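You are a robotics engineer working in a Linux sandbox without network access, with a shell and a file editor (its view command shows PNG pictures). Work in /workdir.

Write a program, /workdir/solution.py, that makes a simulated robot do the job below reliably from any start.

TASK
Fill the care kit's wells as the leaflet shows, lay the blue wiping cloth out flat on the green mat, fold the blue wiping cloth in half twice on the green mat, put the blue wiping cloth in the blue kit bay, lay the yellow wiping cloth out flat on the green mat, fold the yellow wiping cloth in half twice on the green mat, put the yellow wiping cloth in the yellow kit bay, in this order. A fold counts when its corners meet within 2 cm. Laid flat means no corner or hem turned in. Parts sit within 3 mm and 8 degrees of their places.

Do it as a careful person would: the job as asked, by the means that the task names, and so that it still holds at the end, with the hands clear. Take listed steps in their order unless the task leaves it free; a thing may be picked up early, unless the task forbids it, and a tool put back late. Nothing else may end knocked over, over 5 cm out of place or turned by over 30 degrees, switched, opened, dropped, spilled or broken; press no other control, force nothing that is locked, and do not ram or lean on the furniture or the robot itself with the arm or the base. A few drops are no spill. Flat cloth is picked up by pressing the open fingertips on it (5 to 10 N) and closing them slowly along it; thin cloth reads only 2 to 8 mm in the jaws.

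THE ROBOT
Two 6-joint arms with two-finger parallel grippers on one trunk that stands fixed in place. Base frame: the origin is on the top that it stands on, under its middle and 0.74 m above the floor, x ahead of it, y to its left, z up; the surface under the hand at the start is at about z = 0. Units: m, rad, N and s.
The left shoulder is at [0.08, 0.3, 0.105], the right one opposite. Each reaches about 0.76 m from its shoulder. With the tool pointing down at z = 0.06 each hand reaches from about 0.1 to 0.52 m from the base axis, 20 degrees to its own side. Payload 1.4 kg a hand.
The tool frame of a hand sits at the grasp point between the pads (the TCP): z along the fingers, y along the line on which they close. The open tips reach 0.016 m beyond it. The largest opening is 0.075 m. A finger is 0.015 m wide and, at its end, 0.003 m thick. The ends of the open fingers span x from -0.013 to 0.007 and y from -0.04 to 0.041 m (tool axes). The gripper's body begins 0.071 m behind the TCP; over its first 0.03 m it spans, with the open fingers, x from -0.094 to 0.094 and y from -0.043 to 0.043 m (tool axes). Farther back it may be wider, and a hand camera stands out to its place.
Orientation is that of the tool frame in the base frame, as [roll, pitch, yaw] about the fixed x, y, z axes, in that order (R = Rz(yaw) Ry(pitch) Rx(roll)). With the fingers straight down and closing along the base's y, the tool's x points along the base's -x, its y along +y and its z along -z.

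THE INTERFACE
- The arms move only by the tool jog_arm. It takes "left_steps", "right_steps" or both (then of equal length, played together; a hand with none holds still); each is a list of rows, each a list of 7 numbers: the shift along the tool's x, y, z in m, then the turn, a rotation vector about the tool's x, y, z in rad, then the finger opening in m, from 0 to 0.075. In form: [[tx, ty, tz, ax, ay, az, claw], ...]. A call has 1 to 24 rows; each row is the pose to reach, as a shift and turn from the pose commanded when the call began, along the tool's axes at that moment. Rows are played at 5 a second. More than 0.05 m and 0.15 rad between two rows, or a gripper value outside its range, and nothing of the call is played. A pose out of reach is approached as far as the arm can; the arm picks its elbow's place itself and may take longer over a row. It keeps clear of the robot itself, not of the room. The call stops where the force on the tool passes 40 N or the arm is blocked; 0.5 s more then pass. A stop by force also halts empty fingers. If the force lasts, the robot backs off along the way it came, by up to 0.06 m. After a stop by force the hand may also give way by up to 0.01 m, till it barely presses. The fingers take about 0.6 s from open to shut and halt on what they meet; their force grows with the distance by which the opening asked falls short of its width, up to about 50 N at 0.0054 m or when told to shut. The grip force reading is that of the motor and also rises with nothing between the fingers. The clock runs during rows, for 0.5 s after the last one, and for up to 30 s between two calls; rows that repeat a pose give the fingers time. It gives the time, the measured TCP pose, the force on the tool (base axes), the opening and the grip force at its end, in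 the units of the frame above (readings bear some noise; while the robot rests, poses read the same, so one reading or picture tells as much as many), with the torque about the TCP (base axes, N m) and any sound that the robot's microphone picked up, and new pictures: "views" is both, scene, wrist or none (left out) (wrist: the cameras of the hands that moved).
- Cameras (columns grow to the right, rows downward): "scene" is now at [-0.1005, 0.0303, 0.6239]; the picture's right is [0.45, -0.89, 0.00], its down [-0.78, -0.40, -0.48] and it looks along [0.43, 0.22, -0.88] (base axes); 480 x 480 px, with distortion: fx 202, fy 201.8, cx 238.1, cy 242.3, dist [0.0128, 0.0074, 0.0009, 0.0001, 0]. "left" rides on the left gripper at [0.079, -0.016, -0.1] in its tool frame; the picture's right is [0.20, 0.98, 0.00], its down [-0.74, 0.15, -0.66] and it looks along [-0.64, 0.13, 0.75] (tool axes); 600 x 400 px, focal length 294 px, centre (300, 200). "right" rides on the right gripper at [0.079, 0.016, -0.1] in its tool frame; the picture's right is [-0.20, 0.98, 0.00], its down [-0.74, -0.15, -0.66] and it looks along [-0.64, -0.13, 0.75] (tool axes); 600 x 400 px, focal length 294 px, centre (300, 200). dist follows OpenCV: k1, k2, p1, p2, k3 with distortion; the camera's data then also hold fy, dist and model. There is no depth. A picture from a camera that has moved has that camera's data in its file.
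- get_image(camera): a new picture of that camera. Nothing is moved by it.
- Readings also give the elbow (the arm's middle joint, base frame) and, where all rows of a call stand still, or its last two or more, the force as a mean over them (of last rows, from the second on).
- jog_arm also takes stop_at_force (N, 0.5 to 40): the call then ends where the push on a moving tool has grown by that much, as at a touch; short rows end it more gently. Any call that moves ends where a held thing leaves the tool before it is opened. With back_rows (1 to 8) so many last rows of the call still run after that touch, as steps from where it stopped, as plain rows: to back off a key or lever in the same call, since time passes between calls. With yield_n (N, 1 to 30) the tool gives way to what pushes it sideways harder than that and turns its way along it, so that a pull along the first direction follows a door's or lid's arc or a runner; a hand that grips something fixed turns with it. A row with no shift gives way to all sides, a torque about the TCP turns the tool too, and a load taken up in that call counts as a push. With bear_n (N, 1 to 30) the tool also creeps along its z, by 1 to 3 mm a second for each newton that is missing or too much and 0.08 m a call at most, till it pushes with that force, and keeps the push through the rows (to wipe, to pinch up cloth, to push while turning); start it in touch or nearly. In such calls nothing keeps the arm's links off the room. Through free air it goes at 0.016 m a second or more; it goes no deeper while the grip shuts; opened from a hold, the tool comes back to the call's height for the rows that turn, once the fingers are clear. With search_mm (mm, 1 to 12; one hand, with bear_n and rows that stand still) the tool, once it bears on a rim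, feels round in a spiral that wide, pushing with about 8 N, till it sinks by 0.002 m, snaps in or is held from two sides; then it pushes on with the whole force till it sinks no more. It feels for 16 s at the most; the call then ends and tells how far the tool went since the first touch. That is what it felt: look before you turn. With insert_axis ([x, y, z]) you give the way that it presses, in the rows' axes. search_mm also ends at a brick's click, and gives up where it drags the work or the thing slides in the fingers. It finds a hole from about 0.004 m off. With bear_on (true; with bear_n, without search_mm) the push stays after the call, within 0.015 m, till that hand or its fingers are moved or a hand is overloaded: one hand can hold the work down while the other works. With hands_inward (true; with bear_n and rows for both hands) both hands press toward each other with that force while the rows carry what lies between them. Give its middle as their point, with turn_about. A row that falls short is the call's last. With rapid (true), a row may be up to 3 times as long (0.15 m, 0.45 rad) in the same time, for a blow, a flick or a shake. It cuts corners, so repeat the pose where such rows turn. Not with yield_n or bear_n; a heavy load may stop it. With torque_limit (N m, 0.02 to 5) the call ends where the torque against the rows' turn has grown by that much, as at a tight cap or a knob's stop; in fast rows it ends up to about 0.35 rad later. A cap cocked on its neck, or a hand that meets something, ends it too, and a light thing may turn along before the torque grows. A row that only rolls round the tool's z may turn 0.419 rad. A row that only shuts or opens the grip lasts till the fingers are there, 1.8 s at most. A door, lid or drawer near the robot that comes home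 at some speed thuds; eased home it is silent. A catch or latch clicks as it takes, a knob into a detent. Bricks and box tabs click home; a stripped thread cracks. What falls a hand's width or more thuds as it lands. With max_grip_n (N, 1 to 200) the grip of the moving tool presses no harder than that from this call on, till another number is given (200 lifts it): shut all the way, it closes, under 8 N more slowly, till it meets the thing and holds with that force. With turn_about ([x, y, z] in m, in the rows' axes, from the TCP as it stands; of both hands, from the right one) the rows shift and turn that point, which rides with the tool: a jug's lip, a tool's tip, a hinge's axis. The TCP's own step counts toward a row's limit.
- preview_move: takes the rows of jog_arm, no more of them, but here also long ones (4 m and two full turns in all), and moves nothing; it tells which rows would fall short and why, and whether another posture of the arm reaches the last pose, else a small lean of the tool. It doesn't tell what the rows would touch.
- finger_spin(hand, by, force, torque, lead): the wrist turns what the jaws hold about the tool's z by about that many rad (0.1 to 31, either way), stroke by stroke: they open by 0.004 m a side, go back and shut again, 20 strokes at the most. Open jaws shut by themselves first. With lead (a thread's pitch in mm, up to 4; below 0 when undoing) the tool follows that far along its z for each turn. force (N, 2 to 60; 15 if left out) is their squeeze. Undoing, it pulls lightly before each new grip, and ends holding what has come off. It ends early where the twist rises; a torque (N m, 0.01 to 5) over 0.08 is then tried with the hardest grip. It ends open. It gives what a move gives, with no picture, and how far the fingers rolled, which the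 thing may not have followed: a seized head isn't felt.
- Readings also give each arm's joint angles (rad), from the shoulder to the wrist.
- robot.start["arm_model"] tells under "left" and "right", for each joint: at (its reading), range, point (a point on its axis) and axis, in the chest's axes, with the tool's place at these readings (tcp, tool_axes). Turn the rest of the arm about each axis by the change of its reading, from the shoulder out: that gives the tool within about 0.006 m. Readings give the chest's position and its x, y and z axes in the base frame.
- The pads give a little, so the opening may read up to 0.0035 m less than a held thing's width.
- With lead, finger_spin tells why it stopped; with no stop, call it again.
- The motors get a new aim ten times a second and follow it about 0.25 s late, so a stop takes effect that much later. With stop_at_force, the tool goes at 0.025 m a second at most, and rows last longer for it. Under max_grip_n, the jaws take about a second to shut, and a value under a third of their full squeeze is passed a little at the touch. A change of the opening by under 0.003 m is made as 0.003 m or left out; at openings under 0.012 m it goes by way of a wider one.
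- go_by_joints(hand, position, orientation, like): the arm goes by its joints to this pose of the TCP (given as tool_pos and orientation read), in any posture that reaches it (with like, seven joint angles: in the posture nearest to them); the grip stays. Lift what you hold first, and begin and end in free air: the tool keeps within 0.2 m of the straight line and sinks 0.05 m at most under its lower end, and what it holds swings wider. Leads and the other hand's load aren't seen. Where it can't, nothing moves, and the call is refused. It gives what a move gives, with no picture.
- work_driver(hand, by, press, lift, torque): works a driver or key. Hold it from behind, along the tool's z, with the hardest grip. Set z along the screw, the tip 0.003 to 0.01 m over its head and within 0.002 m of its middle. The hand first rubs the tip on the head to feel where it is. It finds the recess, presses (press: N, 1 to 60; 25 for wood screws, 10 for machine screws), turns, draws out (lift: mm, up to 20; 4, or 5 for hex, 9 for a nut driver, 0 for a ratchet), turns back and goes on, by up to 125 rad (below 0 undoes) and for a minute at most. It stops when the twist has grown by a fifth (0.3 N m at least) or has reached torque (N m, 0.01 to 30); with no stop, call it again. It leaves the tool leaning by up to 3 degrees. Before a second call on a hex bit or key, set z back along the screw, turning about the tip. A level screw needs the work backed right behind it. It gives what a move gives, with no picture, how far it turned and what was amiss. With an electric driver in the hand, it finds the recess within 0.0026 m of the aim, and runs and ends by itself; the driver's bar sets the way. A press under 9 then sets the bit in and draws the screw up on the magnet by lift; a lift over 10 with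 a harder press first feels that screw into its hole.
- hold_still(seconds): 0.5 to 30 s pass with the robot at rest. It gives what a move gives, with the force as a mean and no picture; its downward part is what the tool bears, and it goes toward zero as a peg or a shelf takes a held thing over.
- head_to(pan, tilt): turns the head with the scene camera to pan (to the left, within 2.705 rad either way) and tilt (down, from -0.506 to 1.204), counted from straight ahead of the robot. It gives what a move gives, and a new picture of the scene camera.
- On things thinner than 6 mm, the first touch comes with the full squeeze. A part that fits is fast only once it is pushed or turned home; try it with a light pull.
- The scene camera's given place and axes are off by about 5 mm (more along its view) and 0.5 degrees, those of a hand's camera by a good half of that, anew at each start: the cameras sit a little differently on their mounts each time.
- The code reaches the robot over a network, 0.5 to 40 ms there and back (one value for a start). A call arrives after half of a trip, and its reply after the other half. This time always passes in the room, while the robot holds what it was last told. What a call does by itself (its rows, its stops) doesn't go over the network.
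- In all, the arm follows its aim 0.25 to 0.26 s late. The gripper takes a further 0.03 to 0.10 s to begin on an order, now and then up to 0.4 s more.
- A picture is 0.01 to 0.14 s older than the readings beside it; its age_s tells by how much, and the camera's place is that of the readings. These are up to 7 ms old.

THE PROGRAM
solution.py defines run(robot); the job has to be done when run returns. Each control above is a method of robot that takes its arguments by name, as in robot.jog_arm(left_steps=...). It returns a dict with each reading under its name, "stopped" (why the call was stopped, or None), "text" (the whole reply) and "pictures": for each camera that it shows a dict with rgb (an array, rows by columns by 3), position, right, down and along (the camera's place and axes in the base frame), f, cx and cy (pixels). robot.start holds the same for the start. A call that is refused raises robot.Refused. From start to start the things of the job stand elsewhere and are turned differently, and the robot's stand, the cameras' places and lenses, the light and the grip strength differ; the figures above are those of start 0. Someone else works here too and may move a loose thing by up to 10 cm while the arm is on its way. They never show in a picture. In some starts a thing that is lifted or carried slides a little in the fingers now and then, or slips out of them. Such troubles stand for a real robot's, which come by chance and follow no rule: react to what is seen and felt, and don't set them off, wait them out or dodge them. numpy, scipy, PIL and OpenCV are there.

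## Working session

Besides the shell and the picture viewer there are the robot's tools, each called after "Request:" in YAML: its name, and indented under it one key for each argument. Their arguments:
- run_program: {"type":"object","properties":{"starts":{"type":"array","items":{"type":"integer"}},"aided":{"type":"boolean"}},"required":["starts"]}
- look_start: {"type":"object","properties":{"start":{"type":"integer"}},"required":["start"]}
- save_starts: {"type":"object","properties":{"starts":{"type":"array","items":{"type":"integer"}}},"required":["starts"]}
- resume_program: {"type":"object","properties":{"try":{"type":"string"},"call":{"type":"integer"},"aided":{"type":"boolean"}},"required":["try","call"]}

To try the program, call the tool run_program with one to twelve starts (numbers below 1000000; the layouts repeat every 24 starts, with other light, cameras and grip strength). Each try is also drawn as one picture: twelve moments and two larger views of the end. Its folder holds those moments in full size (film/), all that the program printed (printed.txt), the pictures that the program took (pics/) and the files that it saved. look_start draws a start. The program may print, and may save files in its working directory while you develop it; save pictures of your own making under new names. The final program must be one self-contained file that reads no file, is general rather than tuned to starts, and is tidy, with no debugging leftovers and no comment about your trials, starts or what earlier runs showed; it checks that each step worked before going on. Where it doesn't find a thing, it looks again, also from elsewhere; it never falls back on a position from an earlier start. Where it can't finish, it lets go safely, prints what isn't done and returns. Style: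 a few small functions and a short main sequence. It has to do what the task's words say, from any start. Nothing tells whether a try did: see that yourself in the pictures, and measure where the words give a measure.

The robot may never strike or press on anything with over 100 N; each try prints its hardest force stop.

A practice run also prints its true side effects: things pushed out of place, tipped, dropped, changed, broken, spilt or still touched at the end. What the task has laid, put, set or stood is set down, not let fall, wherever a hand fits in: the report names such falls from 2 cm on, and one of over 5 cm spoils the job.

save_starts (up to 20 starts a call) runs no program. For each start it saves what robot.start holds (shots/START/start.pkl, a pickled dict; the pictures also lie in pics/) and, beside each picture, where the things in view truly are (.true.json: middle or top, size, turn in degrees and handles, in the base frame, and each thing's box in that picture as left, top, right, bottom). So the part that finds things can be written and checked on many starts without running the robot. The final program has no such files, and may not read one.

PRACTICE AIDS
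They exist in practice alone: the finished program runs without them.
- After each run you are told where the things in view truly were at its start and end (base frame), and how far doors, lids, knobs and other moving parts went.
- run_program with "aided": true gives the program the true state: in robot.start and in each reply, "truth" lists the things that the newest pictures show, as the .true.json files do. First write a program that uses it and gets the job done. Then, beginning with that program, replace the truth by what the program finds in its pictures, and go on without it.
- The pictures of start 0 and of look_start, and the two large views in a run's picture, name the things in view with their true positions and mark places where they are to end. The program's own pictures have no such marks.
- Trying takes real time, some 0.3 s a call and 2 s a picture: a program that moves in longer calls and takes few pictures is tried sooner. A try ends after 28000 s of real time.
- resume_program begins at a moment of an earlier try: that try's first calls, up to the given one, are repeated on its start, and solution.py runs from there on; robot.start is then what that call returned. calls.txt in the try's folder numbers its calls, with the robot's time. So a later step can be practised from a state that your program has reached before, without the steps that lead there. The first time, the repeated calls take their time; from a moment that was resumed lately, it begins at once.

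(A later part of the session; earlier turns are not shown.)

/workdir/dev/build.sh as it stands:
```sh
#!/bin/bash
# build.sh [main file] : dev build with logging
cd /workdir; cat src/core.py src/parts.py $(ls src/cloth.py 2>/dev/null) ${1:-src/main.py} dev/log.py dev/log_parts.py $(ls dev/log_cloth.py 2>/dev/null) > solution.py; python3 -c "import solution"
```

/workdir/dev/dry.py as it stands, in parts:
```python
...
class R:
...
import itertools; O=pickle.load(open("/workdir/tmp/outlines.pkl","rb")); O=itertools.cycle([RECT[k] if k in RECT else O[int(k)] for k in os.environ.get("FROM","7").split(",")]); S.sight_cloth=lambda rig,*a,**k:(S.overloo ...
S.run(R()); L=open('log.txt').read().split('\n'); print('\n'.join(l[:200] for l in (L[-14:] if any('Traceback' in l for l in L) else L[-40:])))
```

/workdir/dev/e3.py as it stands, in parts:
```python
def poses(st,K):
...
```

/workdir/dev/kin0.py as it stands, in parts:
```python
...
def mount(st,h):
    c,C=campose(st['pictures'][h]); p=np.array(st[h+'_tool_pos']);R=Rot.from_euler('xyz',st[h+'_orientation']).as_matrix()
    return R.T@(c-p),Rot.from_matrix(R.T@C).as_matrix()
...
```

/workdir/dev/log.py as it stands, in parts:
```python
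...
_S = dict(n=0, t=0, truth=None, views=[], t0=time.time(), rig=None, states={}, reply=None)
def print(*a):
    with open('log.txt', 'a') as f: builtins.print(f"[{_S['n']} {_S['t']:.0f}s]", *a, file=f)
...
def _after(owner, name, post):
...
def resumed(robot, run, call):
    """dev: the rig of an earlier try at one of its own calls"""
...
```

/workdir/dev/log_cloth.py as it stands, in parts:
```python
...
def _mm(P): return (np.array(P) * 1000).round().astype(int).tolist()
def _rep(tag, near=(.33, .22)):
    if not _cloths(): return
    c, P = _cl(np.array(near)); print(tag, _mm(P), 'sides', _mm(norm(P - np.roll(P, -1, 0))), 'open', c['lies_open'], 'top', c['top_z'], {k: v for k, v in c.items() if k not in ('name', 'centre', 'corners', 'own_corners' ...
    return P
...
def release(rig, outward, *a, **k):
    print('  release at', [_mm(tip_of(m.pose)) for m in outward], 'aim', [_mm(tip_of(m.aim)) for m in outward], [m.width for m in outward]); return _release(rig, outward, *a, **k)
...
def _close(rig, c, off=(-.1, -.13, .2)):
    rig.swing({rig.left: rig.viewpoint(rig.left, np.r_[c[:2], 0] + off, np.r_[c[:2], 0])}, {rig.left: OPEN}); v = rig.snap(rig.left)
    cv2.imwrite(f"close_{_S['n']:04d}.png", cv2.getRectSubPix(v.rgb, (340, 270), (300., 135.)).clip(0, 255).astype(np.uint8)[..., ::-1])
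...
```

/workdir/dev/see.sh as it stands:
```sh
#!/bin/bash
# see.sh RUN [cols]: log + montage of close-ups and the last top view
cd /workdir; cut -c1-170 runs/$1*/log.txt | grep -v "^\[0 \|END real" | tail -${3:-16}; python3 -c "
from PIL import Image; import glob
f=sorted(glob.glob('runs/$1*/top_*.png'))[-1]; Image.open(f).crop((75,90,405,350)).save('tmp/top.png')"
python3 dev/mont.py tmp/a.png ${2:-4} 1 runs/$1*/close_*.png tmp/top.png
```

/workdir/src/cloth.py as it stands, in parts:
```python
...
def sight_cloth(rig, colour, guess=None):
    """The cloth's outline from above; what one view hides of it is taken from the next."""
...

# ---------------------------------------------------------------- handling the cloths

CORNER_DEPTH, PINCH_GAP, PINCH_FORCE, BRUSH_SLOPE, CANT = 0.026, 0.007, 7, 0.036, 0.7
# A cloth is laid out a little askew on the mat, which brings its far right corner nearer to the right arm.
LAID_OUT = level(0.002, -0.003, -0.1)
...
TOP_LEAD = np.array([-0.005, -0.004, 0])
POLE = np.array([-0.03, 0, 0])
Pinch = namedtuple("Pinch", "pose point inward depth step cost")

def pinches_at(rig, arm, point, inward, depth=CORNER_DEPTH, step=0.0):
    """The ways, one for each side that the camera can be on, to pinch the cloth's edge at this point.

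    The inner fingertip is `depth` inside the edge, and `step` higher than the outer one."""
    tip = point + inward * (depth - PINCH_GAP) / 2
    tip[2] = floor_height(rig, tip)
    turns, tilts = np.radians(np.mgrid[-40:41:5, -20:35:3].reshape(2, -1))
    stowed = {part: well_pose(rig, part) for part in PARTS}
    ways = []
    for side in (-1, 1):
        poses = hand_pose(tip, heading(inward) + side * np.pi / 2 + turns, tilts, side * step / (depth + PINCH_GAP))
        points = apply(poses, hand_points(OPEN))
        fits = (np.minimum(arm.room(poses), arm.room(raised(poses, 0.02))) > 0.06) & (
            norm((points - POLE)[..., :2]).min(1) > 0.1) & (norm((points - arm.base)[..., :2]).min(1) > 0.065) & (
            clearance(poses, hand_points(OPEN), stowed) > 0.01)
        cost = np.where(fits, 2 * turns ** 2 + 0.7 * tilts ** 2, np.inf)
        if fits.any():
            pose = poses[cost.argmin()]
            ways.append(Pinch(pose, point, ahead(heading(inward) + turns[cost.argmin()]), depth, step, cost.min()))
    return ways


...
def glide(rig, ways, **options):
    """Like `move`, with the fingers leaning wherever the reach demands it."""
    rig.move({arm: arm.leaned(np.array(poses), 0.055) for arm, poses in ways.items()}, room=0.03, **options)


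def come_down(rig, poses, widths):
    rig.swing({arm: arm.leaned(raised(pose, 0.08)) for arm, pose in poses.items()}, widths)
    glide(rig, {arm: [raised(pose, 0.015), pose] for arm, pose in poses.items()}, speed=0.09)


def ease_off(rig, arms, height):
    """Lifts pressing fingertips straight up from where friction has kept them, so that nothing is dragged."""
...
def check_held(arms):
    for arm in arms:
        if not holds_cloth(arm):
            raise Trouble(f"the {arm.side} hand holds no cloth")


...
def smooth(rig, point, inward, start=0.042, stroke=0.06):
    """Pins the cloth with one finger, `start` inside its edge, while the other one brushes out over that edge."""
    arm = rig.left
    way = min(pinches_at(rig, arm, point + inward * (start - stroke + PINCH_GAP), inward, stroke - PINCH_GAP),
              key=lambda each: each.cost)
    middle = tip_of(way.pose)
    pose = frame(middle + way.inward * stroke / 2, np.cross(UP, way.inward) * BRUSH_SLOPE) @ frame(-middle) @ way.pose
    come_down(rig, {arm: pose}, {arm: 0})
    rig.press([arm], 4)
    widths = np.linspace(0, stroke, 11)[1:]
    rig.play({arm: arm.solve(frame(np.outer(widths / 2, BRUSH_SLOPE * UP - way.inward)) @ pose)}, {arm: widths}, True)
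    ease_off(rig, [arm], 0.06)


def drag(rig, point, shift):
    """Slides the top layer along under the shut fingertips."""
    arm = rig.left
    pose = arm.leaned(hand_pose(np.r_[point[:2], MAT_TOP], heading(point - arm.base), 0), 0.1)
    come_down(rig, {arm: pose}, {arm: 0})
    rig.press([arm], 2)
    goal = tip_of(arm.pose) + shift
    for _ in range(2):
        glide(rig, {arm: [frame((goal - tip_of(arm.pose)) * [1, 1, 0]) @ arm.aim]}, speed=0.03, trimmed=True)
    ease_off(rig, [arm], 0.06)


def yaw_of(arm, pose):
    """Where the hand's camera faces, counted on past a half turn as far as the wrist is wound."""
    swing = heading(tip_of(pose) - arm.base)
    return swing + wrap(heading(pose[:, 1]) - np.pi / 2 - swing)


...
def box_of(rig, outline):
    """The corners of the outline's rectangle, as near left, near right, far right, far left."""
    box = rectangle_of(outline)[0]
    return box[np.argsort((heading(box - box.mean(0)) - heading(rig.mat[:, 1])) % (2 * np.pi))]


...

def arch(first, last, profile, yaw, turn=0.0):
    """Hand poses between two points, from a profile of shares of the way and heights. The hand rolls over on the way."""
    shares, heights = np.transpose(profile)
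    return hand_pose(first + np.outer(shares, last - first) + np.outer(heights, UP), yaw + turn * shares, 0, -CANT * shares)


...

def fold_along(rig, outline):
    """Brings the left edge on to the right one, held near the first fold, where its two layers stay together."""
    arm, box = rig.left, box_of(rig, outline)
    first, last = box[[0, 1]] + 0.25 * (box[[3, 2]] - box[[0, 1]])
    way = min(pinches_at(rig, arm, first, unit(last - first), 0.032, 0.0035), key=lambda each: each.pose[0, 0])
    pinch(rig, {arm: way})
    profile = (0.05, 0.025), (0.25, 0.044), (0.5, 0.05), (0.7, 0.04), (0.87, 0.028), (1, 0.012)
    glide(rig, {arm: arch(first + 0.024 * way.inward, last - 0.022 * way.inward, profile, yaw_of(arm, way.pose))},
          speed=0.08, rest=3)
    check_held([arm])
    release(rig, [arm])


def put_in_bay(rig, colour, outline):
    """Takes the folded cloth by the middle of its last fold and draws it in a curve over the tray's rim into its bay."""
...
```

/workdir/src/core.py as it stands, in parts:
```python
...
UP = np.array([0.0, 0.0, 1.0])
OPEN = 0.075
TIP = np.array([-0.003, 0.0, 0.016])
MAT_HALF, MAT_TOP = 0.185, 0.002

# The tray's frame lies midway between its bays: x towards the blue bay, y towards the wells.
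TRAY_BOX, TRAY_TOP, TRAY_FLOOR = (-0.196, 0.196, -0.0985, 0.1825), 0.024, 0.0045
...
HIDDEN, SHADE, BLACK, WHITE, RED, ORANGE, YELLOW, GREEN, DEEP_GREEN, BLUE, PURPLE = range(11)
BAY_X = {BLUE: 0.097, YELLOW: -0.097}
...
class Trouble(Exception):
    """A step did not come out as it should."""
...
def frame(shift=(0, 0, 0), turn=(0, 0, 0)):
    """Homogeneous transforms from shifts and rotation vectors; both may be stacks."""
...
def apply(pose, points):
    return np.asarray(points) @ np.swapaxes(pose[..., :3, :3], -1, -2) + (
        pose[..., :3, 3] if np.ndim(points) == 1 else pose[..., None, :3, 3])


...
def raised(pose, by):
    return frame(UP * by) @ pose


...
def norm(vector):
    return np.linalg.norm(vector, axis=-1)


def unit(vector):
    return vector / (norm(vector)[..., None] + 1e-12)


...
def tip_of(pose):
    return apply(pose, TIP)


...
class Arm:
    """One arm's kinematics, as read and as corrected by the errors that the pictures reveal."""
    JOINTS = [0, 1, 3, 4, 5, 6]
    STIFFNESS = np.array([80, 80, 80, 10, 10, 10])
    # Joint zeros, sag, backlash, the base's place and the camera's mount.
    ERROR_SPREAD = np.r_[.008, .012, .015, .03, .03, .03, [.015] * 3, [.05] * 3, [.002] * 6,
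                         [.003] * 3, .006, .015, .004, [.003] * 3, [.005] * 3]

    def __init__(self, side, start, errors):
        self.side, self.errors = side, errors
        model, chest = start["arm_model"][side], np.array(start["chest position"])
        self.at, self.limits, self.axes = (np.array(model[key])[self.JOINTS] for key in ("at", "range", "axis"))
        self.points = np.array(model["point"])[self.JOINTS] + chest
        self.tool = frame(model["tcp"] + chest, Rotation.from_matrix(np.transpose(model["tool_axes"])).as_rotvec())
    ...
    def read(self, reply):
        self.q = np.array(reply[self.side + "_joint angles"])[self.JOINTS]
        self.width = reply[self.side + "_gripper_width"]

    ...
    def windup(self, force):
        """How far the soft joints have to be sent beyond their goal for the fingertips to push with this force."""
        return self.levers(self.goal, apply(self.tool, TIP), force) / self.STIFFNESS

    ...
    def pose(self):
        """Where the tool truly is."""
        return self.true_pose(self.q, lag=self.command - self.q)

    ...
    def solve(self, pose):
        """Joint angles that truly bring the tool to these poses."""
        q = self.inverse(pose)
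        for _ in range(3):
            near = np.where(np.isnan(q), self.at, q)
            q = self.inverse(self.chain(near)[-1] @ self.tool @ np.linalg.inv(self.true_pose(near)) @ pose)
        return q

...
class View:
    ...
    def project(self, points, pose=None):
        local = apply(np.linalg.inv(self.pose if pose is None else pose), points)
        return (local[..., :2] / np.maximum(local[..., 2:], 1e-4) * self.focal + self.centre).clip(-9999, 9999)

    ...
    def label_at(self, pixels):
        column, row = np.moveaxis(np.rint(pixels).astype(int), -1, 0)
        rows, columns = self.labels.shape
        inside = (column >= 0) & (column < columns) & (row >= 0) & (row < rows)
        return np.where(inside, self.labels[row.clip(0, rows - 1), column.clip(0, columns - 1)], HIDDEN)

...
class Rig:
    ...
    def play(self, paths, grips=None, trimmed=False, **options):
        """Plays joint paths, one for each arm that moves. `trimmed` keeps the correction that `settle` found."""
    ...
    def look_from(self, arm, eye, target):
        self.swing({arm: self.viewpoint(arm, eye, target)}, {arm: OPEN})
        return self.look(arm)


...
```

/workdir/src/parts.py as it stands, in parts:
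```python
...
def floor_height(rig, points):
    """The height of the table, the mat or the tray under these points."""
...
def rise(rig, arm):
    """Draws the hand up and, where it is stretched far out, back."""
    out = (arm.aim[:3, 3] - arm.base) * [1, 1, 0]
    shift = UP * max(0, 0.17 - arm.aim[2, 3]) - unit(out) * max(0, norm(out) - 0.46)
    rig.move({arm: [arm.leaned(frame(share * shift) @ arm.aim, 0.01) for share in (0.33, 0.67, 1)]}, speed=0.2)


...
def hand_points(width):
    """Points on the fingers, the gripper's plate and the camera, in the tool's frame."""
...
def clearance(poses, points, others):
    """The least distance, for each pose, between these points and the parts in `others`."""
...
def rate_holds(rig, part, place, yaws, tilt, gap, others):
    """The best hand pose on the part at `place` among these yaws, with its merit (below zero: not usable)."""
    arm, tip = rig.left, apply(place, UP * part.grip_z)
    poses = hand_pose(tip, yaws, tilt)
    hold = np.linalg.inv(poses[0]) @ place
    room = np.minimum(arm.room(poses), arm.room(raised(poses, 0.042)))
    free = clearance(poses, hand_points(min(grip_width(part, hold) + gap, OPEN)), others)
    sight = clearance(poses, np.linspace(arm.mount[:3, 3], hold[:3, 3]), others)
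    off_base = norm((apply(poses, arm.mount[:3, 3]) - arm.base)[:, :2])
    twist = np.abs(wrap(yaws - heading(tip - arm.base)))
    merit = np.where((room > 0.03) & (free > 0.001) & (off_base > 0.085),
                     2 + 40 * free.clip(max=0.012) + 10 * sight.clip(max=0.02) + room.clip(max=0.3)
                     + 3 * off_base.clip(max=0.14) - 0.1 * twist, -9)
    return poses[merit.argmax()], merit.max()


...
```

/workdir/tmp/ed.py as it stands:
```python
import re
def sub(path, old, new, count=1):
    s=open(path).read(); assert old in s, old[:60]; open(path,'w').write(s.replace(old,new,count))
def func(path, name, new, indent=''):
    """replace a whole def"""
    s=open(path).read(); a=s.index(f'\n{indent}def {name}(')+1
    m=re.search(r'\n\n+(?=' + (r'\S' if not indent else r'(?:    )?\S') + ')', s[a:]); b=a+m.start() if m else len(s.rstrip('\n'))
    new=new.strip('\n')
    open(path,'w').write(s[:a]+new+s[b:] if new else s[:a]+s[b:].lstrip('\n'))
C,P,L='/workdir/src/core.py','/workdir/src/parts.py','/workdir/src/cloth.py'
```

View /workdir/tmp/a.png

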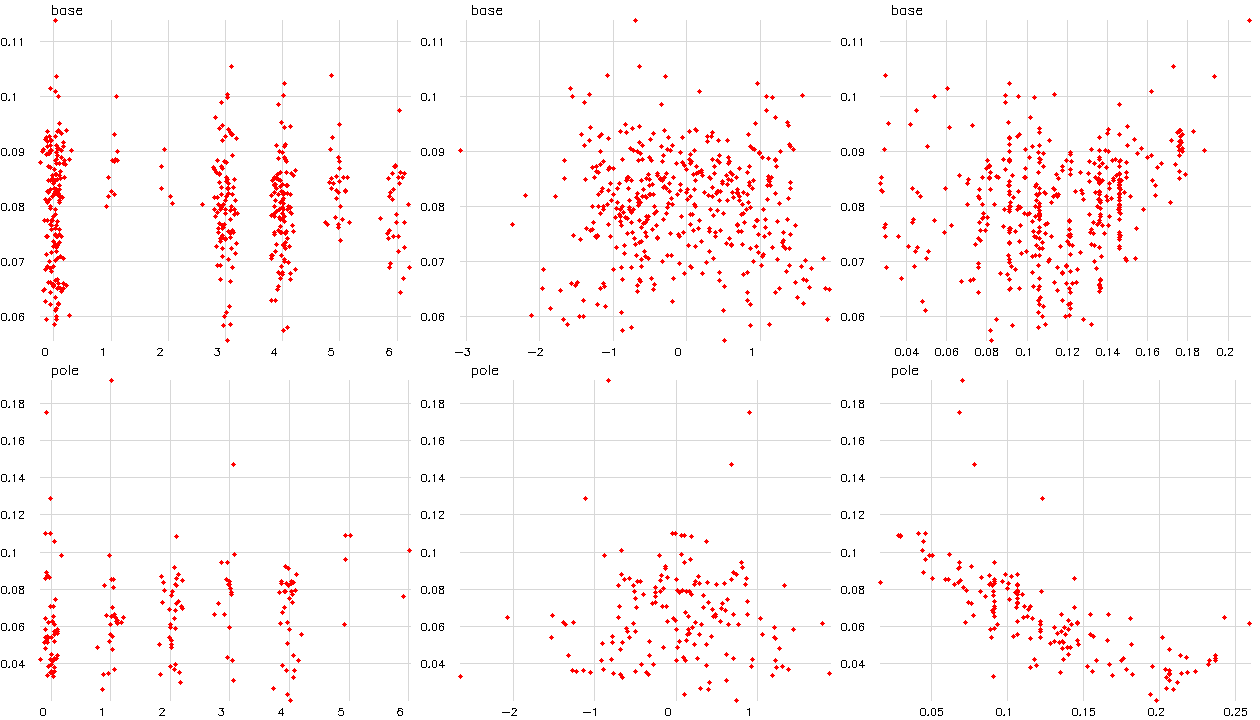

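```bash
cd /workdir; cat dev/folds.py | head -30; python3 dev/folds.py 048 | cut -c1-200 | head -40; for r in 052 053; do cut -c1-190 runs/${r}_start9/log.txt | tail -12; done; python3 -c "
import pickle,numpy as np
s=pickle.load(open('shots/1/start.pkl','rb')); print(np.array(s['arm_model']['left']['range']).round(2).tolist())"
```

```text
"""folds.py RUNGLOB: corner errors of fold 1 from the logs"""
import sys,glob,re,ast,numpy as np
for f in sorted(glob.glob(f'/workdir/runs/{sys.argv[1]}*/log.txt')):
    L=open(f).read().split('\n'); arr=lambda l:np.array(ast.literal_eval(re.search(r'\[\[.*?\]\]',l).group()))
    for i,l in enumerate(L):
        if l.endswith('FOLD1'):
            F=arr(L[i-1]); B=arr(L[i-2]); c=F[:,:2].mean(0); order=np.argsort((np.arctan2(*(F[:,:2]-c).T[::-1])-np.pi/2)%(2*np.pi)); F=F[order]; B=B[np.argsort((np.arctan2(*(B-c).T[::-1])-np.pi/2)%(2*np.pi))]
            H=[m for m in L[i:i+30] if '] half' in m]
            if not H: continue
            H=arr(H[0])[order]; R=[m for m in L[i:i+30] if 'release at' in m and m.count('[')>7][0]; w=re.findall(r'\[([0-9., ]*)\]$',R)[0]; T=arr(R); n=sum(' nip [' in m for m in L[i:L.index(R)])
            print(f.split('/')[-2][-2:],l.split()[0][1:],'flat-box',[(*(F[k,:2]-B[k]).tolist(),int(F[k,2])) for k in range(4)],'nips',n,w)
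            print('      top-box',[(*(H[k,:2]-B[3-k]).tolist(),int(H[k,2])) for k in (0,1)],'bot-box',[(*(H[k,:2]-B[k]).tolist(),int(H[k,2])) for k in (3,2)],'tip-box',[(T[k,:2]-B[3-k]).tolist() for k in (0,1)])
25 333 flat-box [(12, -13, 13), (4, 3, 17), (-7, 7, 12), (-4, -4, 3)] nips 2 0.0014, 0.0016
      top-box [(-9, -15, 6), (-14, 1, 10)] bot-box [(-8, -3, 3), (-12, 8, 12)] tip-box [[-27, -23], [-25, 19]]
25 621 flat-box [(7, -17, 19), (5, 7, 3), (0, -4, 7), (-4, -6, 3)] nips 2 0.0016, 0.0016
      top-box [(-1, -14, 16), (-28, 0, 18)] bot-box [(-9, -4, 3), (-1, -1, 6)] tip-box [[-20, -16], [-26, 6]]
28 458 flat-box [(2, -7, 4), (-7, 17, 3), (-4, 8, 3), (-5, -3, 3)] nips 2 0.0023, 0.0017
      top-box [(-17, -19, 15), (-2, 10, 10)] bot-box [(-8, -6, 3), (-12, 0, 3)] tip-box [[-26, -19], [-24, 17]]
28 615 flat-box [(9, -6, 3), (1, 5, 10), (0, 2, 3), (-5, -2, 11)] nips 2 0.0017, 0.0017
      top-box [(-23, -20, 15), (-15, 2, 11)] bot-box [(-7, -1, 9), (-3, 2, 3)] tip-box [[-29, -21], [-30, 15]]
31 391 flat-box [(0, -2, 3), (1, 3, 15), (-5, 8, 14), (-11, -10, 3)] nips 4 0.0018, 0.0018
      top-box [(-2, -28, 17), (-23, 5, 7)] bot-box [(-12, -10, 3), (-8, 9, 14)] tip-box [[-28, -23], [-29, 19]]
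31 623 flat-box [(10, -2, 10), (8, 13, 12), (-3, 8, 11), (-2, -3, 3)] nips 2 0.0018, 0.0021
      top-box [(-1, -13, 15), (-24, -3, 11)] bot-box [(-8, -1, 3), (-2, 8, 11)] tip-box [[-23, -20], [-26, 15]]
32 336 flat-box [(3, -8, 12), (-3, 5, 3), (-4, 6, 3), (-1, 1, 6)] nips 6 0.0016, 0.0016
      top-box [(-9, -15, 11), (-12, -1, 8)] bot-box [(-7, 2, 6), (-3, 6, 3)] tip-box [[-26, -27], [-25, 19]]
32 737 flat-box [(4, 0, 14), (7, 14, 12), (-3, 8, 3), (-7, -6, 11)] nips 2 0.0016, 0.0016
      top-box [(-20, -14, 26), (-9, 10, 6)] bot-box [(-7, -6, 11), (-3, 11, 3)] tip-box [[-27, -25], [-24, 20]]
[463 702s]   truth [[486, 98, 4], [497, 389, 3], [508, 388, 16], [488, 104, 5]] sides [291, 17, 285, 6] open 0.5 top 0.018 
[472 716s]     pressed outer/inner d [-7, 38] z [2.3 3.3] w 0.0451
[474 718s]     closing outer/inner d [2, 31] z [2.4 3. ] w 0.0283
[476 720s] REPLY jog_arm stopped in row 5 (left hand): the held thing left the tool; the commanded pose is now the measured one []
[478 722s]     closing outer/inner d [11, 28] z [2.1 2.9] w 0.0166
[480 723s]     closing outer/inner d [21, 27] z [2.3 2.8] w 0.0063
[482 725s]     up outer/inner d [25, 31] z [14.3 15. ] w 0.0061
[485 726s] lifted [[482, 172, 53], [494, 384, 3], [509, 374, 10], [485, 170, 53]] sides [218, 19, 210, 4] open 0.39 top 0.075 
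[486 730s]   release at [[448, 381, 20]] aim [[449, 379, 16]] [0.0032]
[493 744s] SIGHT v 9 area 0.28 stray 16.3 [[348, 266], [501, 250], [512, 420], [369, 428]] [154, 171, 143, 163]
[493 744s]   truth [[506, 409, 6], [496, 386, 3], [507, 378, 3], [508, 418, 13]] sides [25, 14, 41, 12] open 0.28 top 0.029 
[495 746s] END real 133 cpu 2 pics 11
[0 0s] VARIANT (1, 0.65, 0.016, 0.005, 0.038, 0.0015, 7, 1, 0.35, 1)
[463 702s] SIGHT v 1 area 0.51 stray 9.1 [[339, 106], [489, 97], [507, 398], [365, 405]] [150, 302, 143, 299]
[463 702s]   truth [[486, 98, 4], [497, 389, 3], [508, 388, 16], [488, 104, 5]] sides [291, 17, 285, 6] open 0.5 top 0.018 
[472 715s]     pressed outer/inner d [-4, 42] z [1.8 4.1] w 0.0454
[474 718s]     closing outer/inner d [23, 26] z [2.3 2.5] w 0.0025
[478 721s] lifted [[486, 98, 4], [475, 334, 31], [490, 322, 52], [487, 104, 5]] sides [238, 28, 223, 6] open 0.41 top 0.066 
[480 725s] there [[486, 98, 4], [459, 171, 27], [478, 149, 39], [487, 103, 5]] sides [81, 31, 58, 5] open 0.26 top 0.052 
[480 725s]   release at [[438, 141, 18]] aim [[439, 140, 16]] [0.0025]
[487 733s] SIGHT v 7 area 0.26 stray 4.5 [[341, 106], [490, 97], [500, 250], [345, 253]] [149, 153, 154, 147]
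[487 733s]   truth [[486, 98, 4], [479, 119, 21], [485, 106, 18], [487, 102, 5]] sides [28, 15, 14, 4] open 0.26 top 0.023 
[489 735s] END real 102 cpu 2 pics 9
[[-2.58, 3.02], [-1.54, 2.06], [0.0, 0.0], [0.03, 3.05], [-1.54, 1.54], [0.03, 3.11], [-2.06, 2.06]]
```

```bash
cd /workdir && cp -r src src_bak_055 && cat > tmp/e1.py <<'E'
exec(open('/workdir/tmp/ed.py').read())
sub(C,'MAT_HALF, MAT_TOP = 0.185, 0.002\n','MAT_HALF, MAT_TOP = 0.185, 0.002\nHEAD_POLE = np.array([-0.02, 0.0, 0.0])\n')
sub(C,'    STIFFNESS = np.array([80, 80, 80, 10, 10, 10])\n','    STIFFNESS = np.array([80, 80, 80, 10, 10, 10])\n    STRAIGHT_ELBOW = 0.24\n')
func(C,'room','''
    def leeway(self, pose):
        """How far the hand stays from the arm's own base and from the head's pole at these poses."""
        spots = apply(pose, [self.mount[:3, 3], 0 * UP, *itertools.product((-0.09, 0.005), (-0.05, 0.05), [-0.07])])
        from_base = (spots - self.base - UP * spots[..., 2:].clip(max=0.1)) * [1, 0.8, 1]
        return np.minimum(norm(from_base), norm((spots - HEAD_POLE)[..., :2])).min(-1) - 0.094

    def room(self, pose):
        """How far (about rad) the arm stays from its limits at these poses; below zero where they are out of reach."""
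        q = self.solve(pose)
        ends = (np.minimum(q - self.limits[:, 0], self.limits[:, 1] - q) - [0, 0, .2, 0, .2, 0]).min(-1)
        return np.nan_to_num(np.min([ends, (q[..., 2] - self.STRAIGHT_ELBOW) / 5, 10 * self.leeway(pose)], 0), nan=-9.0)
''','    ')
func(C,'press','''
    def press(self, forces):
        """Has the fingertips push with these forces from where they are, until the next move that is not `trimmed`."""
        goals = {arm: arm.goal for arm in forces}
        self.play({arm: arm.goal + [arm.windup(force * UP / 2), arm.windup(force)] for arm, force in forces.items()})
        for arm, goal in goals.items():
            arm.goal = goal
''','    ')
sub(P,'''    off_base = norm((apply(poses, arm.mount[:3, 3]) - arm.base)[:, :2])
''','')
sub(P,'''    merit = np.where((room > 0.03) & (free > 0.001) & (off_base > 0.085),
                     2 + 40 * free.clip(max=0.012) + 10 * sight.clip(max=0.02) + room.clip(max=0.3)
                     + 3 * off_base.clip(max=0.14) - 0.1 * twist, -9)
''','''    merit = 2.4 + 40 * free.clip(max=0.012) + 10 * sight.clip(max=0.02) + room.clip(max=0.3) - 0.1 * twist
    merit[(room < 0.03) | (free < 0.001)] = -9
''')
sub(L,'POLE = np.array([-0.03, 0, 0])\n','')
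sub(L,'''        points = apply(poses, hand_points(OPEN))
        fits = (np.minimum(arm.room(poses), arm.room(raised(poses, 0.02))) > 0.06) & (
            norm((points - POLE)[..., :2]).min(1) > 0.1) & (norm((points - arm.base)[..., :2]).min(1) > 0.065) & (
            clearance(poses, hand_points(OPEN), stowed) > 0.01)
''','''        points = apply(poses, hand_points(depth + 3 * PINCH_GAP))
        fits = np.minimum(arm.room(poses), arm.room(raised(poses, 0.02))) > 0.06
        fits &= (points[..., 2] - floor_height(rig, points)).min(1) > -0.008
        fits &= clearance(poses, hand_points(OPEN), stowed) > 0.01
''')
func(L,'nip','''
def closing(way, widths):
    """The hand's poses while its jaws shut. Layers slide on each other, so on more than one the inner finger stays put."""
    middle, span = tip_of(way.pose), way.depth + PINCH_GAP
    shifts = np.outer(bool(way.step) * (span + 0.006 - widths) / 2, way.inward)
    cants = np.outer(way.step / widths.clip(0.014) - way.step / span, np.cross(way.inward, UP))
    return frame(middle + shifts, cants) @ frame(-middle) @ way.pose


def nip(rig, pinches):
    """Presses the open fingertips down astride the edge, shuts them slowly and lifts them a little."""
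    come_down(rig, {arm: way.pose for arm, way in pinches.items()},
              {arm: way.depth + PINCH_GAP for arm, way in pinches.items()})
    for _ in range(4):
        with contextlib.suppress(Trouble):  # The robot stops if the rising cloth touches the pads and leaves them again.
            rig.press({arm: PINCH_FORCE * (0.35 * bool(way.step) * way.inward - UP) for arm, way in pinches.items()})
            widths = np.r_[np.arange(max(arm.width for arm in pinches), 0.0119, -0.004), 0, 0]
            rig.play({arm: arm.solve(closing(way, widths)) for arm, way in pinches.items()},
                     dict.fromkeys(pinches, widths), trimmed=True)
            break
    for _ in range(2):
        with contextlib.suppress(Trouble):
            ease_off(rig, pinches, 0.012)
            break
''')
sub(L,'rig.press([arm], 4)','rig.press({arm: -4 * UP})')
sub(L,'rig.press([arm], 2)','rig.press({arm: -2 * UP})')
sub(L,'''

# ---------------------------------------------------------------- handling the cloths
''','''

def hem_depths(view, colour, point, along, inward):
    """How far inside this point the cloth begins, and how far its top layer does, whose hem casts a thin shadow."""
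    depths, runs = np.arange(-0.03, 0.045, 0.0005), np.arange(0, 0.036, 0.001)[:, None, None]
    slants = np.linspace(-0.3, 0.3, 21)[:, None, None, None]
    pixels = view.project(point + runs * along + (depths[:, None] + slants * runs) * inward)
    cloth = view.label_at(pixels) == colour
    light = ndimage.map_coordinates(np.log1p(view.rgb.mean(2)), np.moveaxis(pixels, -1, 0)[::-1], order=1)
    rises = ndimage.correlate1d(light, [0.3, 0, 0, 0, -1, 0, 0, 0, 1, 0, 0, 0, -0.3])
    strength = np.percentile(rises * ndimage.minimum_filter1d(cloth, 17), 30, axis=1).max(0)
    rim = depths[(cloth[10, :15].mean(0) > 0.5).argmax()]
    return rim, depths[strength.argmax()] if strength.max() > 0.025 else rim


# ---------------------------------------------------------------- handling the cloths
''')
sub(L,'def arch(','''def even_up(rig, colour, box, index, lowest, offset):
    """Smooths one corner of the top layer and slides it to `offset` from the lowest one, which was last seen at `lowest`.

    Gives where the lowest one is now."""
    corner, ways = box[index], unit(box[[index - 1, index - 3]] - box[index])
    for attempt in range(5):
        view = rig.look_from(rig.left, corner + 0.03 * ways.sum(0) + 0.24 * UP, corner)
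        rims, hems = np.transpose([hem_depths(view, colour, corner + 0.018 * along, along, inward)
                                   for inward, along in (ways, ways[::-1])])
        lowest = corner + np.where(hems > rims, rims, np.maximum(rims, ways @ (lowest - corner))) @ ways
        top = corner + hems @ ways
        miss = lowest + offset - top
        if attempt == 0:
            smooth(rig, top, unit(ways.sum(0)), 0.05, 0.068)
        elif norm(miss) < 0.004 + 0.002 * attempt:
            return lowest
        elif attempt < 4:
            drag(rig, top + 0.025 * ways.sum(0), miss)
    raise Trouble("its corners would not meet")


def arch(''')
func(L,'fold_along','''
def pinch_both_layers(rig, colour, point, along, inward):
    """Slides the top layer back from the edge, so that the outer finger can stand on the lower one, and takes both."""
    for attempt in range(4):
        view = rig.look_from(rig.left, point + 0.03 * inward + 0.24 * UP, point)
        rim, hem = hem_depths(view, colour, point - 0.01 * along, along, inward)
        if hem - rim > 0.007 or attempt == 3:
            break
        drag(rig, point + (hem + 0.03) * inward, (0.011 - hem + rim) * inward)
    ways = pinches_at(rig, rig.left, point + (rim + PINCH_GAP + 0.004) * inward, inward, 0.042, 0.002)
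    way = min(ways, key=lambda each: each.pose[0, 0])
    nip(rig, {rig.left: way})
    return way


def fold_along(rig, colour, box):
    """Brings the left edge on to the right one."""
    arm = rig.left
    first, last = box[[0, 1]] + 0.62 * (box[[3, 2]] - box[[0, 1]])
    way = pinch_both_layers(rig, colour, first, unit(box[3] - box[0]), unit(last - first))
    profile = (0.05, 0.025), (0.25, 0.044), (0.5, 0.05), (0.7, 0.04), (0.87, 0.028), (1, 0.012)
    glide(rig, {arm: arch(first + 0.035 * way.inward, last - 0.044 * way.inward, profile, yaw_of(arm, way.pose))},
          speed=0.08, rest=3)
    check_held([arm])
    release(rig, [arm])
''')
E
python3 tmp/e1.py && cat >> dev/log_cloth.py <<'E'
def _hem(o, view, colour, point, along, inward):
    if _S.get('hemview') is not view:
        c = point + .03 * inward + .015 * along; u = np.arange(.065, -.065, -.0005); G = c + u[:, None, None] * [1, 0, 0] + u[None, :, None] * [0, 1, 0]
        im = cv2.remap(view.rgb, view.project(G).astype(np.float32), None, cv2.INTER_CUBIC); med = np.median(im[110:150, 110:150], (0, 1))
        _S.update(hemview=view, hemim=((im - med) * 1.6 + med).clip(0, 255).astype(np.uint8).copy(), hemc=c)
        P = _rep('   truth', c)
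        for i, p in enumerate(P if P is not None else []): cv2.circle(_S['hemim'], tuple(((c - p)[1::-1] / .0005 + 130).astype(int).tolist()), 2, [(255, 0, 0), (0, 0, 0), (255, 0, 255), (0, 255, 255)][i], -1)
    f = lambda p: tuple(((_S['hemc'] - p)[1::-1] / .0005 + 130).astype(int).tolist())
    for d, col in zip(o[::-1], ((255, 0, 0), (255, 255, 255))): cv2.line(_S['hemim'], f(point + d * inward), f(point + d * inward - .005 * along), col, 2)
    cv2.putText(_S['hemim'], str(_S['n']), (3, 14), 0, .5, (0, 0, 0), 1); cv2.imwrite(f"close_{_S['n']:04d}.png", _S['hemim'][..., ::-1]); print('   HEM', _mm(inward[:2] / 1000), _mm(o))
_after(None, 'hem_depths', _hem)
_after(None, 'smooth', lambda o, rig, point, inward, *a, **k: print('  SMOOTH', _mm(point[:2]), a, k))
_after(None, 'drag', lambda o, rig, point, shift, *a: print('  DRAG', _mm(point[:2]), _mm(shift[:2])))
E
cat > dev/m_g2.py <<'E'


def run(robot):
    rig = resumed(robot, '040_start9', 459); arm = rig.left; colour = BLUE
    box = box_of(rig, sight_cloth(rig, colour, np.array([.42, .25, 0])))
    even_up(rig, colour, box, 3, np.array([.501, .393, .004]), (0, -.005, 0))
    low = even_up(rig, colour, box, 2, np.array([.489, .095, .004]), (0, 0, 0))
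    box = box_of(rig, sight_cloth(rig, colour, np.array([.42, .25, 0])))
    print('FOLD2'); fold_along(rig, colour, box)
    box = box_of(rig, sight_cloth(rig, colour, np.array([.42, .2, 0])))
    even_up(rig, colour, box, 2, low, (0, -.004, 0))
    o = sight_cloth(rig, colour, np.array([.42, .2, 0]))
    print('BAY'); put_in_bay(rig, colour, o)
    c = apply(rig.tray, (BAY_X[colour], 0, 0)); rise(rig, rig.left); _close(rig, c, (0, -.03, .27)); _rep('bay', c[:2])
E
dev/build.sh dev/m_g2.py && N=056 FROM=N,N,Q,Q python3 dev/dry.py 040_start9 | tail -8; cat dev/mont.py
```

```text
[488 38s]    HEM [-1, 0] [-30, -30]
[494 47s]   DRAG [504, 384] [-30, -18]
[496 50s]    truth [[471, 516, 5], [446, 497, 35], [471, 469, 22], [467, 504, 5]] sides [43, 40, 39, 13] open 0.25 top 0.044 
[496 50s]    HEM [0, -1] [-30, -30]
[496 50s]    HEM [-1, 0] [-30, -30]
[496 50s] Traceback run:1470 > run:1405 > even_up:1324 Trouble('its corners would not meet')
[496 50s] END real 1 cpu 2 pics 7

#!/usr/bin/env python3
"""mont.py out cols scale files..."""
import sys,os
from PIL import Image,ImageDraw
out,cols,sc,*fs=sys.argv[1:]; cols=int(cols); sc=float(sc)
ims=[Image.open(f).convert('RGB') for f in fs]; ims=[i.resize((int(i.width*sc),int(i.height*sc)),Image.LANCZOS) for i in ims]
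w=max(i.width for i in ims);h=max(i.height for i in ims)
M=Image.new('RGB',(w*min(cols,len(ims)),h*((len(ims)+cols-1)//cols)))
for k,(i,f) in enumerate(zip(ims,fs)):
    ImageDraw.Draw(i).text((3,3),os.path.basename(f)[:-4],fill=(255,0,0)); M.paste(i,(w*(k%cols),h*(k//cols)))
M.save(out)
```

```bash
cd /workdir && python3 - <<'E'
s=open('dev/dry.py').read()
s=s.replace("S.run(R());","""_eu=S.even_up
def eu(*a):
    try: return _eu(*a)
    except S.Trouble as t:
        if 'meet' not in str(t): raise
        return a[4]
S.even_up=eu; S.hem_depths=lambda *a:(0.,0.)
S.run(R());""")
open('dev/dry.py','w').write(s)
E
N=056 FROM=N,N,Q,Q python3 dev/dry.py 040_start9 | tail -8
```

```text
[570 158s] BAY
[570 158s] PINCH [('left', [409, 226], 'yaw', -6, 'tilt', 7, 0.0)]
[575 167s]   nip [('left', 0.003)]
[575 167s]   widths [0.003]
[577 174s]   release at [[411, 615, 16]] aim [[411, 615, 16]] [0.003]
[583 181s] bay [[471, 516, 5], [446, 497, 35], [471, 469, 22], [467, 504, 5]] sides [43, 40, 39, 13] open 0.25 top 0.044 
[583 181s] END real 4 cpu 5 pics 23
```

Request:
resume_program:
  try: "040_start9"
  call: 459
  aided: true

```text
start 9: the program ran to its end; ended at 879 s after 119 calls; force stops 0; side effects: none; picture: runs/056_start9/film.png
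truly, at the start (base frame, m): cleaner bottle middle [0.241, 0.387, 0.057], turned 71.0 degrees; defoamer bottle middle [0.204, 0.201, 0.045], turned 67.0 degrees; test strip tube middle [0.341, 0.293, 0.039], turned 94.0 degrees; grease pot middle [0.396, 0.358, 0.024], turned 66.0 degrees; drain stopper middle [0.383, 0.237, 0.022], turned 88.0 degrees; fuse case middle [0.238, 0.317, 0.025], turned 95.0 degrees; hand brush middle [0.386, 0.116, 0.024], turned 90.0 degrees; wiping cloth middle [0.378, -0.049, 0.019], its own corners [[0.423, -0.158, 0.024], [0.366, -0.081, 0.001], [0.276, 0.072, 0.003], [0.41, -0.138, 0.039]], 25% lying open; green mat top [0.335, 0.25, 0.002], turned 90.0 degrees; blue kit bay top [0.412, 0.555, 0.004], turned 90.0 degrees; wiping cloth middle [0.166, -0.065, 0.016], its own corners [[0.281, -0.098, 0.003], [0.185, -0.076, 0.001], [0.16, 0.085, 0.011], [0.046, -0.073, 0.003]], 30% lying open; yellow kit bay top [0.218, 0.555, 0.004], turned 90.0 degrees; care kit tray middle [0.315, 0.597, 0.012], turned 90.0 degrees
truly, at the end (base frame, m): cleaner bottle middle [0.152, 0.697, 0.059], turned 170.0 degrees; defoamer bottle middle [0.21, 0.697, 0.047], turned 87.0 degrees; test strip tube middle [0.262, 0.697, 0.041], turned 124.0 degrees; grease pot middle [0.321, 0.697, 0.026], turned 86.0 degrees; drain stopper middle [0.386, 0.697, 0.024], turned 128.0 degrees; fuse case middle [0.44, 0.697, 0.027], turned 90.0 degrees; hand brush middle [0.487, 0.697, 0.026], turned 90.0 degrees; wiping cloth middle [0.42, 0.555, 0.01], its own corners [[0.491, 0.469, 0.007], [0.506, 0.599, 0.011], [0.483, 0.466, 0.011], [0.492, 0.477, 0.007]], 30% lying open; green mat top [0.335, 0.25, 0.002], turned 90.0 degrees; blue kit bay top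 [0.412, 0.556, 0.004], turned 90.0 degrees; wiping cloth middle [0.165, -0.067, 0.016], its own corners [[0.281, -0.096, 0.005], [0.184, -0.076, 0.001], [0.16, 0.084, 0.003], [0.044, -0.073, 0.004]], 30% lying open; yellow kit bay top [0.218, 0.555, 0.004], turned 90.0 degrees; care kit tray middle [0.315, 0.597, 0.012], turned 90.0 degrees
```

```bash
cd /workdir && dev/see.sh 056 5 70
```

```text
[463 702s] SIGHT v 1 area 0.51 stray 9.1 [[339, 106], [489, 97], [507, 398], [365, 405]] [150, 302, 143, 299]
[463 702s]   truth [[486, 98, 4], [497, 389, 3], [508, 388, 16], [488, 104, 5]] sides [291, 17, 285, 6] open 0.5 top 0.018 
[465 705s]    truth [[486, 98, 4], [497, 389, 3], [508, 388, 16], [488, 104, 5]] sides [291, 17, 285, 6] open 0.5 top 0.018 
[465 705s]    HEM [0, -1] [4, 4]
[465 705s]    HEM [-1, 0] [-2, -2]
[470 717s]   SMOOTH [510, 394] (0.05, 0.068) {}
[472 719s]    truth [[486, 98, 5], [499, 393, 3], [511, 393, 3], [488, 104, 5]] sides [295, 12, 290, 6] open 0.5 top 0.018 
[472 719s]    HEM [0, -1] [3, 3]
[472 719s]    HEM [-1, 0] [-4, -4]
[478 729s]   DRAG [485, 371] [-11, -7]
[480 732s]    truth [[486, 98, 5], [499, 393, 3], [505, 391, 3], [488, 104, 5]] sides [295, 6, 288, 6] open 0.5 top 0.018 
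[480 732s]    HEM [0, -1] [4, 4]
[480 732s]    HEM [-1, 0] [1, 1]
[486 741s]   DRAG [480, 370] [-6, -6]
[488 744s]    truth [[486, 98, 5], [499, 393, 3], [504, 391, 3], [488, 104, 5]] sides [295, 6, 286, 6] open 0.5 top 0.017 
[488 744s]    HEM [0, -1] [4, 4]
[488 744s]    HEM [-1, 0] [2, 2]
[490 746s]    truth [[486, 98, 5], [499, 393, 3], [504, 390, 3], [488, 104, 5]] sides [295, 6, 286, 6] open 0.5 top 0.017 
[490 746s]    HEM [-1, 0] [1, 1]
[490 746s]    HEM [0, 1] [-1, 4]
[495 755s]   SMOOTH [489, 101] (0.05, 0.068) {}
[497 757s]    truth [[486, 98, 5], [499, 393, 3], [504, 391, 3], [483, 103, 6]] sides [295, 5, 289, 6] open 0.5 top 0.017 
[497 757s]    HEM [-1, 0] [4, 4]
[497 757s]    HEM [0, 1] [0, 6]
[505 763s] SIGHT v 11 area 0.51 stray 6.8 [[339, 107], [486, 97], [505, 394], [356, 409]] [148, 297, 150, 302]
[505 763s]   truth [[486, 98, 5], [499, 393, 3], [504, 391, 3], [483, 103, 6]] sides [295, 5, 289, 6] open 0.5 top 0.017 
[505 763s] FOLD2
[507 766s]    truth [[486, 99, 5], [499, 394, 3], [504, 392, 3], [483, 104, 6]] sides [295, 5, 289, 6] open 0.5 top 0.017 
[507 766s]    HEM [0, -1] [3, 3]
[513 776s]   DRAG [446, 367] [-1, -11]
[515 779s]    truth [[486, 99, 5], [499, 394, 3], [504, 390, 5], [483, 104, 6]] sides [295, 7, 287, 6] open 0.51 top 0.017 
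[515 779s]    HEM [0, -1] [3, 8]
[521 788s]   DRAG [446, 362] [0, -5]
[523 791s]    truth [[486, 99, 5], [499, 394, 3], [504, 391, 5], [483, 104, 6]] sides [295, 6, 288, 6] open 0.51 top 0.017 
[523 791s]    HEM [0, -1] [3, 7]
[529 800s]   DRAG [446, 363] [0, -6]
[531 803s]    truth [[486, 99, 5], [499, 394, 3], [504, 391, 5], [483, 104, 6]] sides [295, 6, 288, 6] open 0.51 top 0.017 
[531 803s]    HEM [0, -1] [3, 8]
[536 813s]   nip [('left', 0.004)]
[537 818s]   release at [[431, 146, 20]] aim [[433, 145, 16]] [0.0025]
[544 826s] SIGHT v 17 area 0.33 stray 35.8
[544 826s]   truth [[485, 99, 5], [534, 288, 8], [482, 107, 12], [486, 110, 5]] sides [195, 188, 9, 11] open 0.34 top 0.029 
[546 828s]    truth [[485, 99, 5], [534, 288, 8], [482, 107, 12], [486, 110, 5]] sides [195, 188, 9, 11] open 0.34 top 0.029 
[546 828s]    HEM [-1, 0] [-6, -6]
[546 828s]    HEM [0, 1] [0, 7]
[551 837s]   SMOOTH [484, 105] (0.05, 0.068) {}
[553 839s]    truth [[485, 99, 5], [534, 289, 7], [479, 109, 10], [486, 110, 5]] sides [196, 188, 9, 11] open 0.34 top 0.029 
[553 839s]    HEM [-1, 0] [-6, 0]
[553 839s]    HEM [0, 1] [0, 12]
[559 849s]   DRAG [459, 136] [4, -16]
[561 852s]    truth [[485, 99, 5], [536, 272, 8], [481, 94, 6], [487, 108, 5]] sides [180, 186, 15, 9] open 0.34 top 0.03 
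[561 852s]    HEM [-1, 0] [-6, -2]
[561 852s]    HEM [0, 1] [-5, -5]
[565 855s] SIGHT v 22 area 0.33 stray 42.6
[565 855s]   truth [[485, 99, 5], [536, 272, 8], [481, 94, 6], [487, 108, 5]] sides [180, 186, 15, 9] open 0.34 top 0.03 
[565 855s] BAY
[565 855s] PINCH [('left', [439, 278], 'yaw', -10, 'tilt', 7, 0.0)]
[570 865s]   nip [('left', 0.0034)]
[570 865s]   widths [0.0034]
[572 872s]   release at [[412, 631, 15]] aim [[411, 636, 16]] [0.0038]
[578 879s] bay [[490, 470, 7], [505, 600, 11], [482, 467, 11], [491, 478, 7]] sides [131, 135, 15, 8] open 0.3 top 0.046 
```

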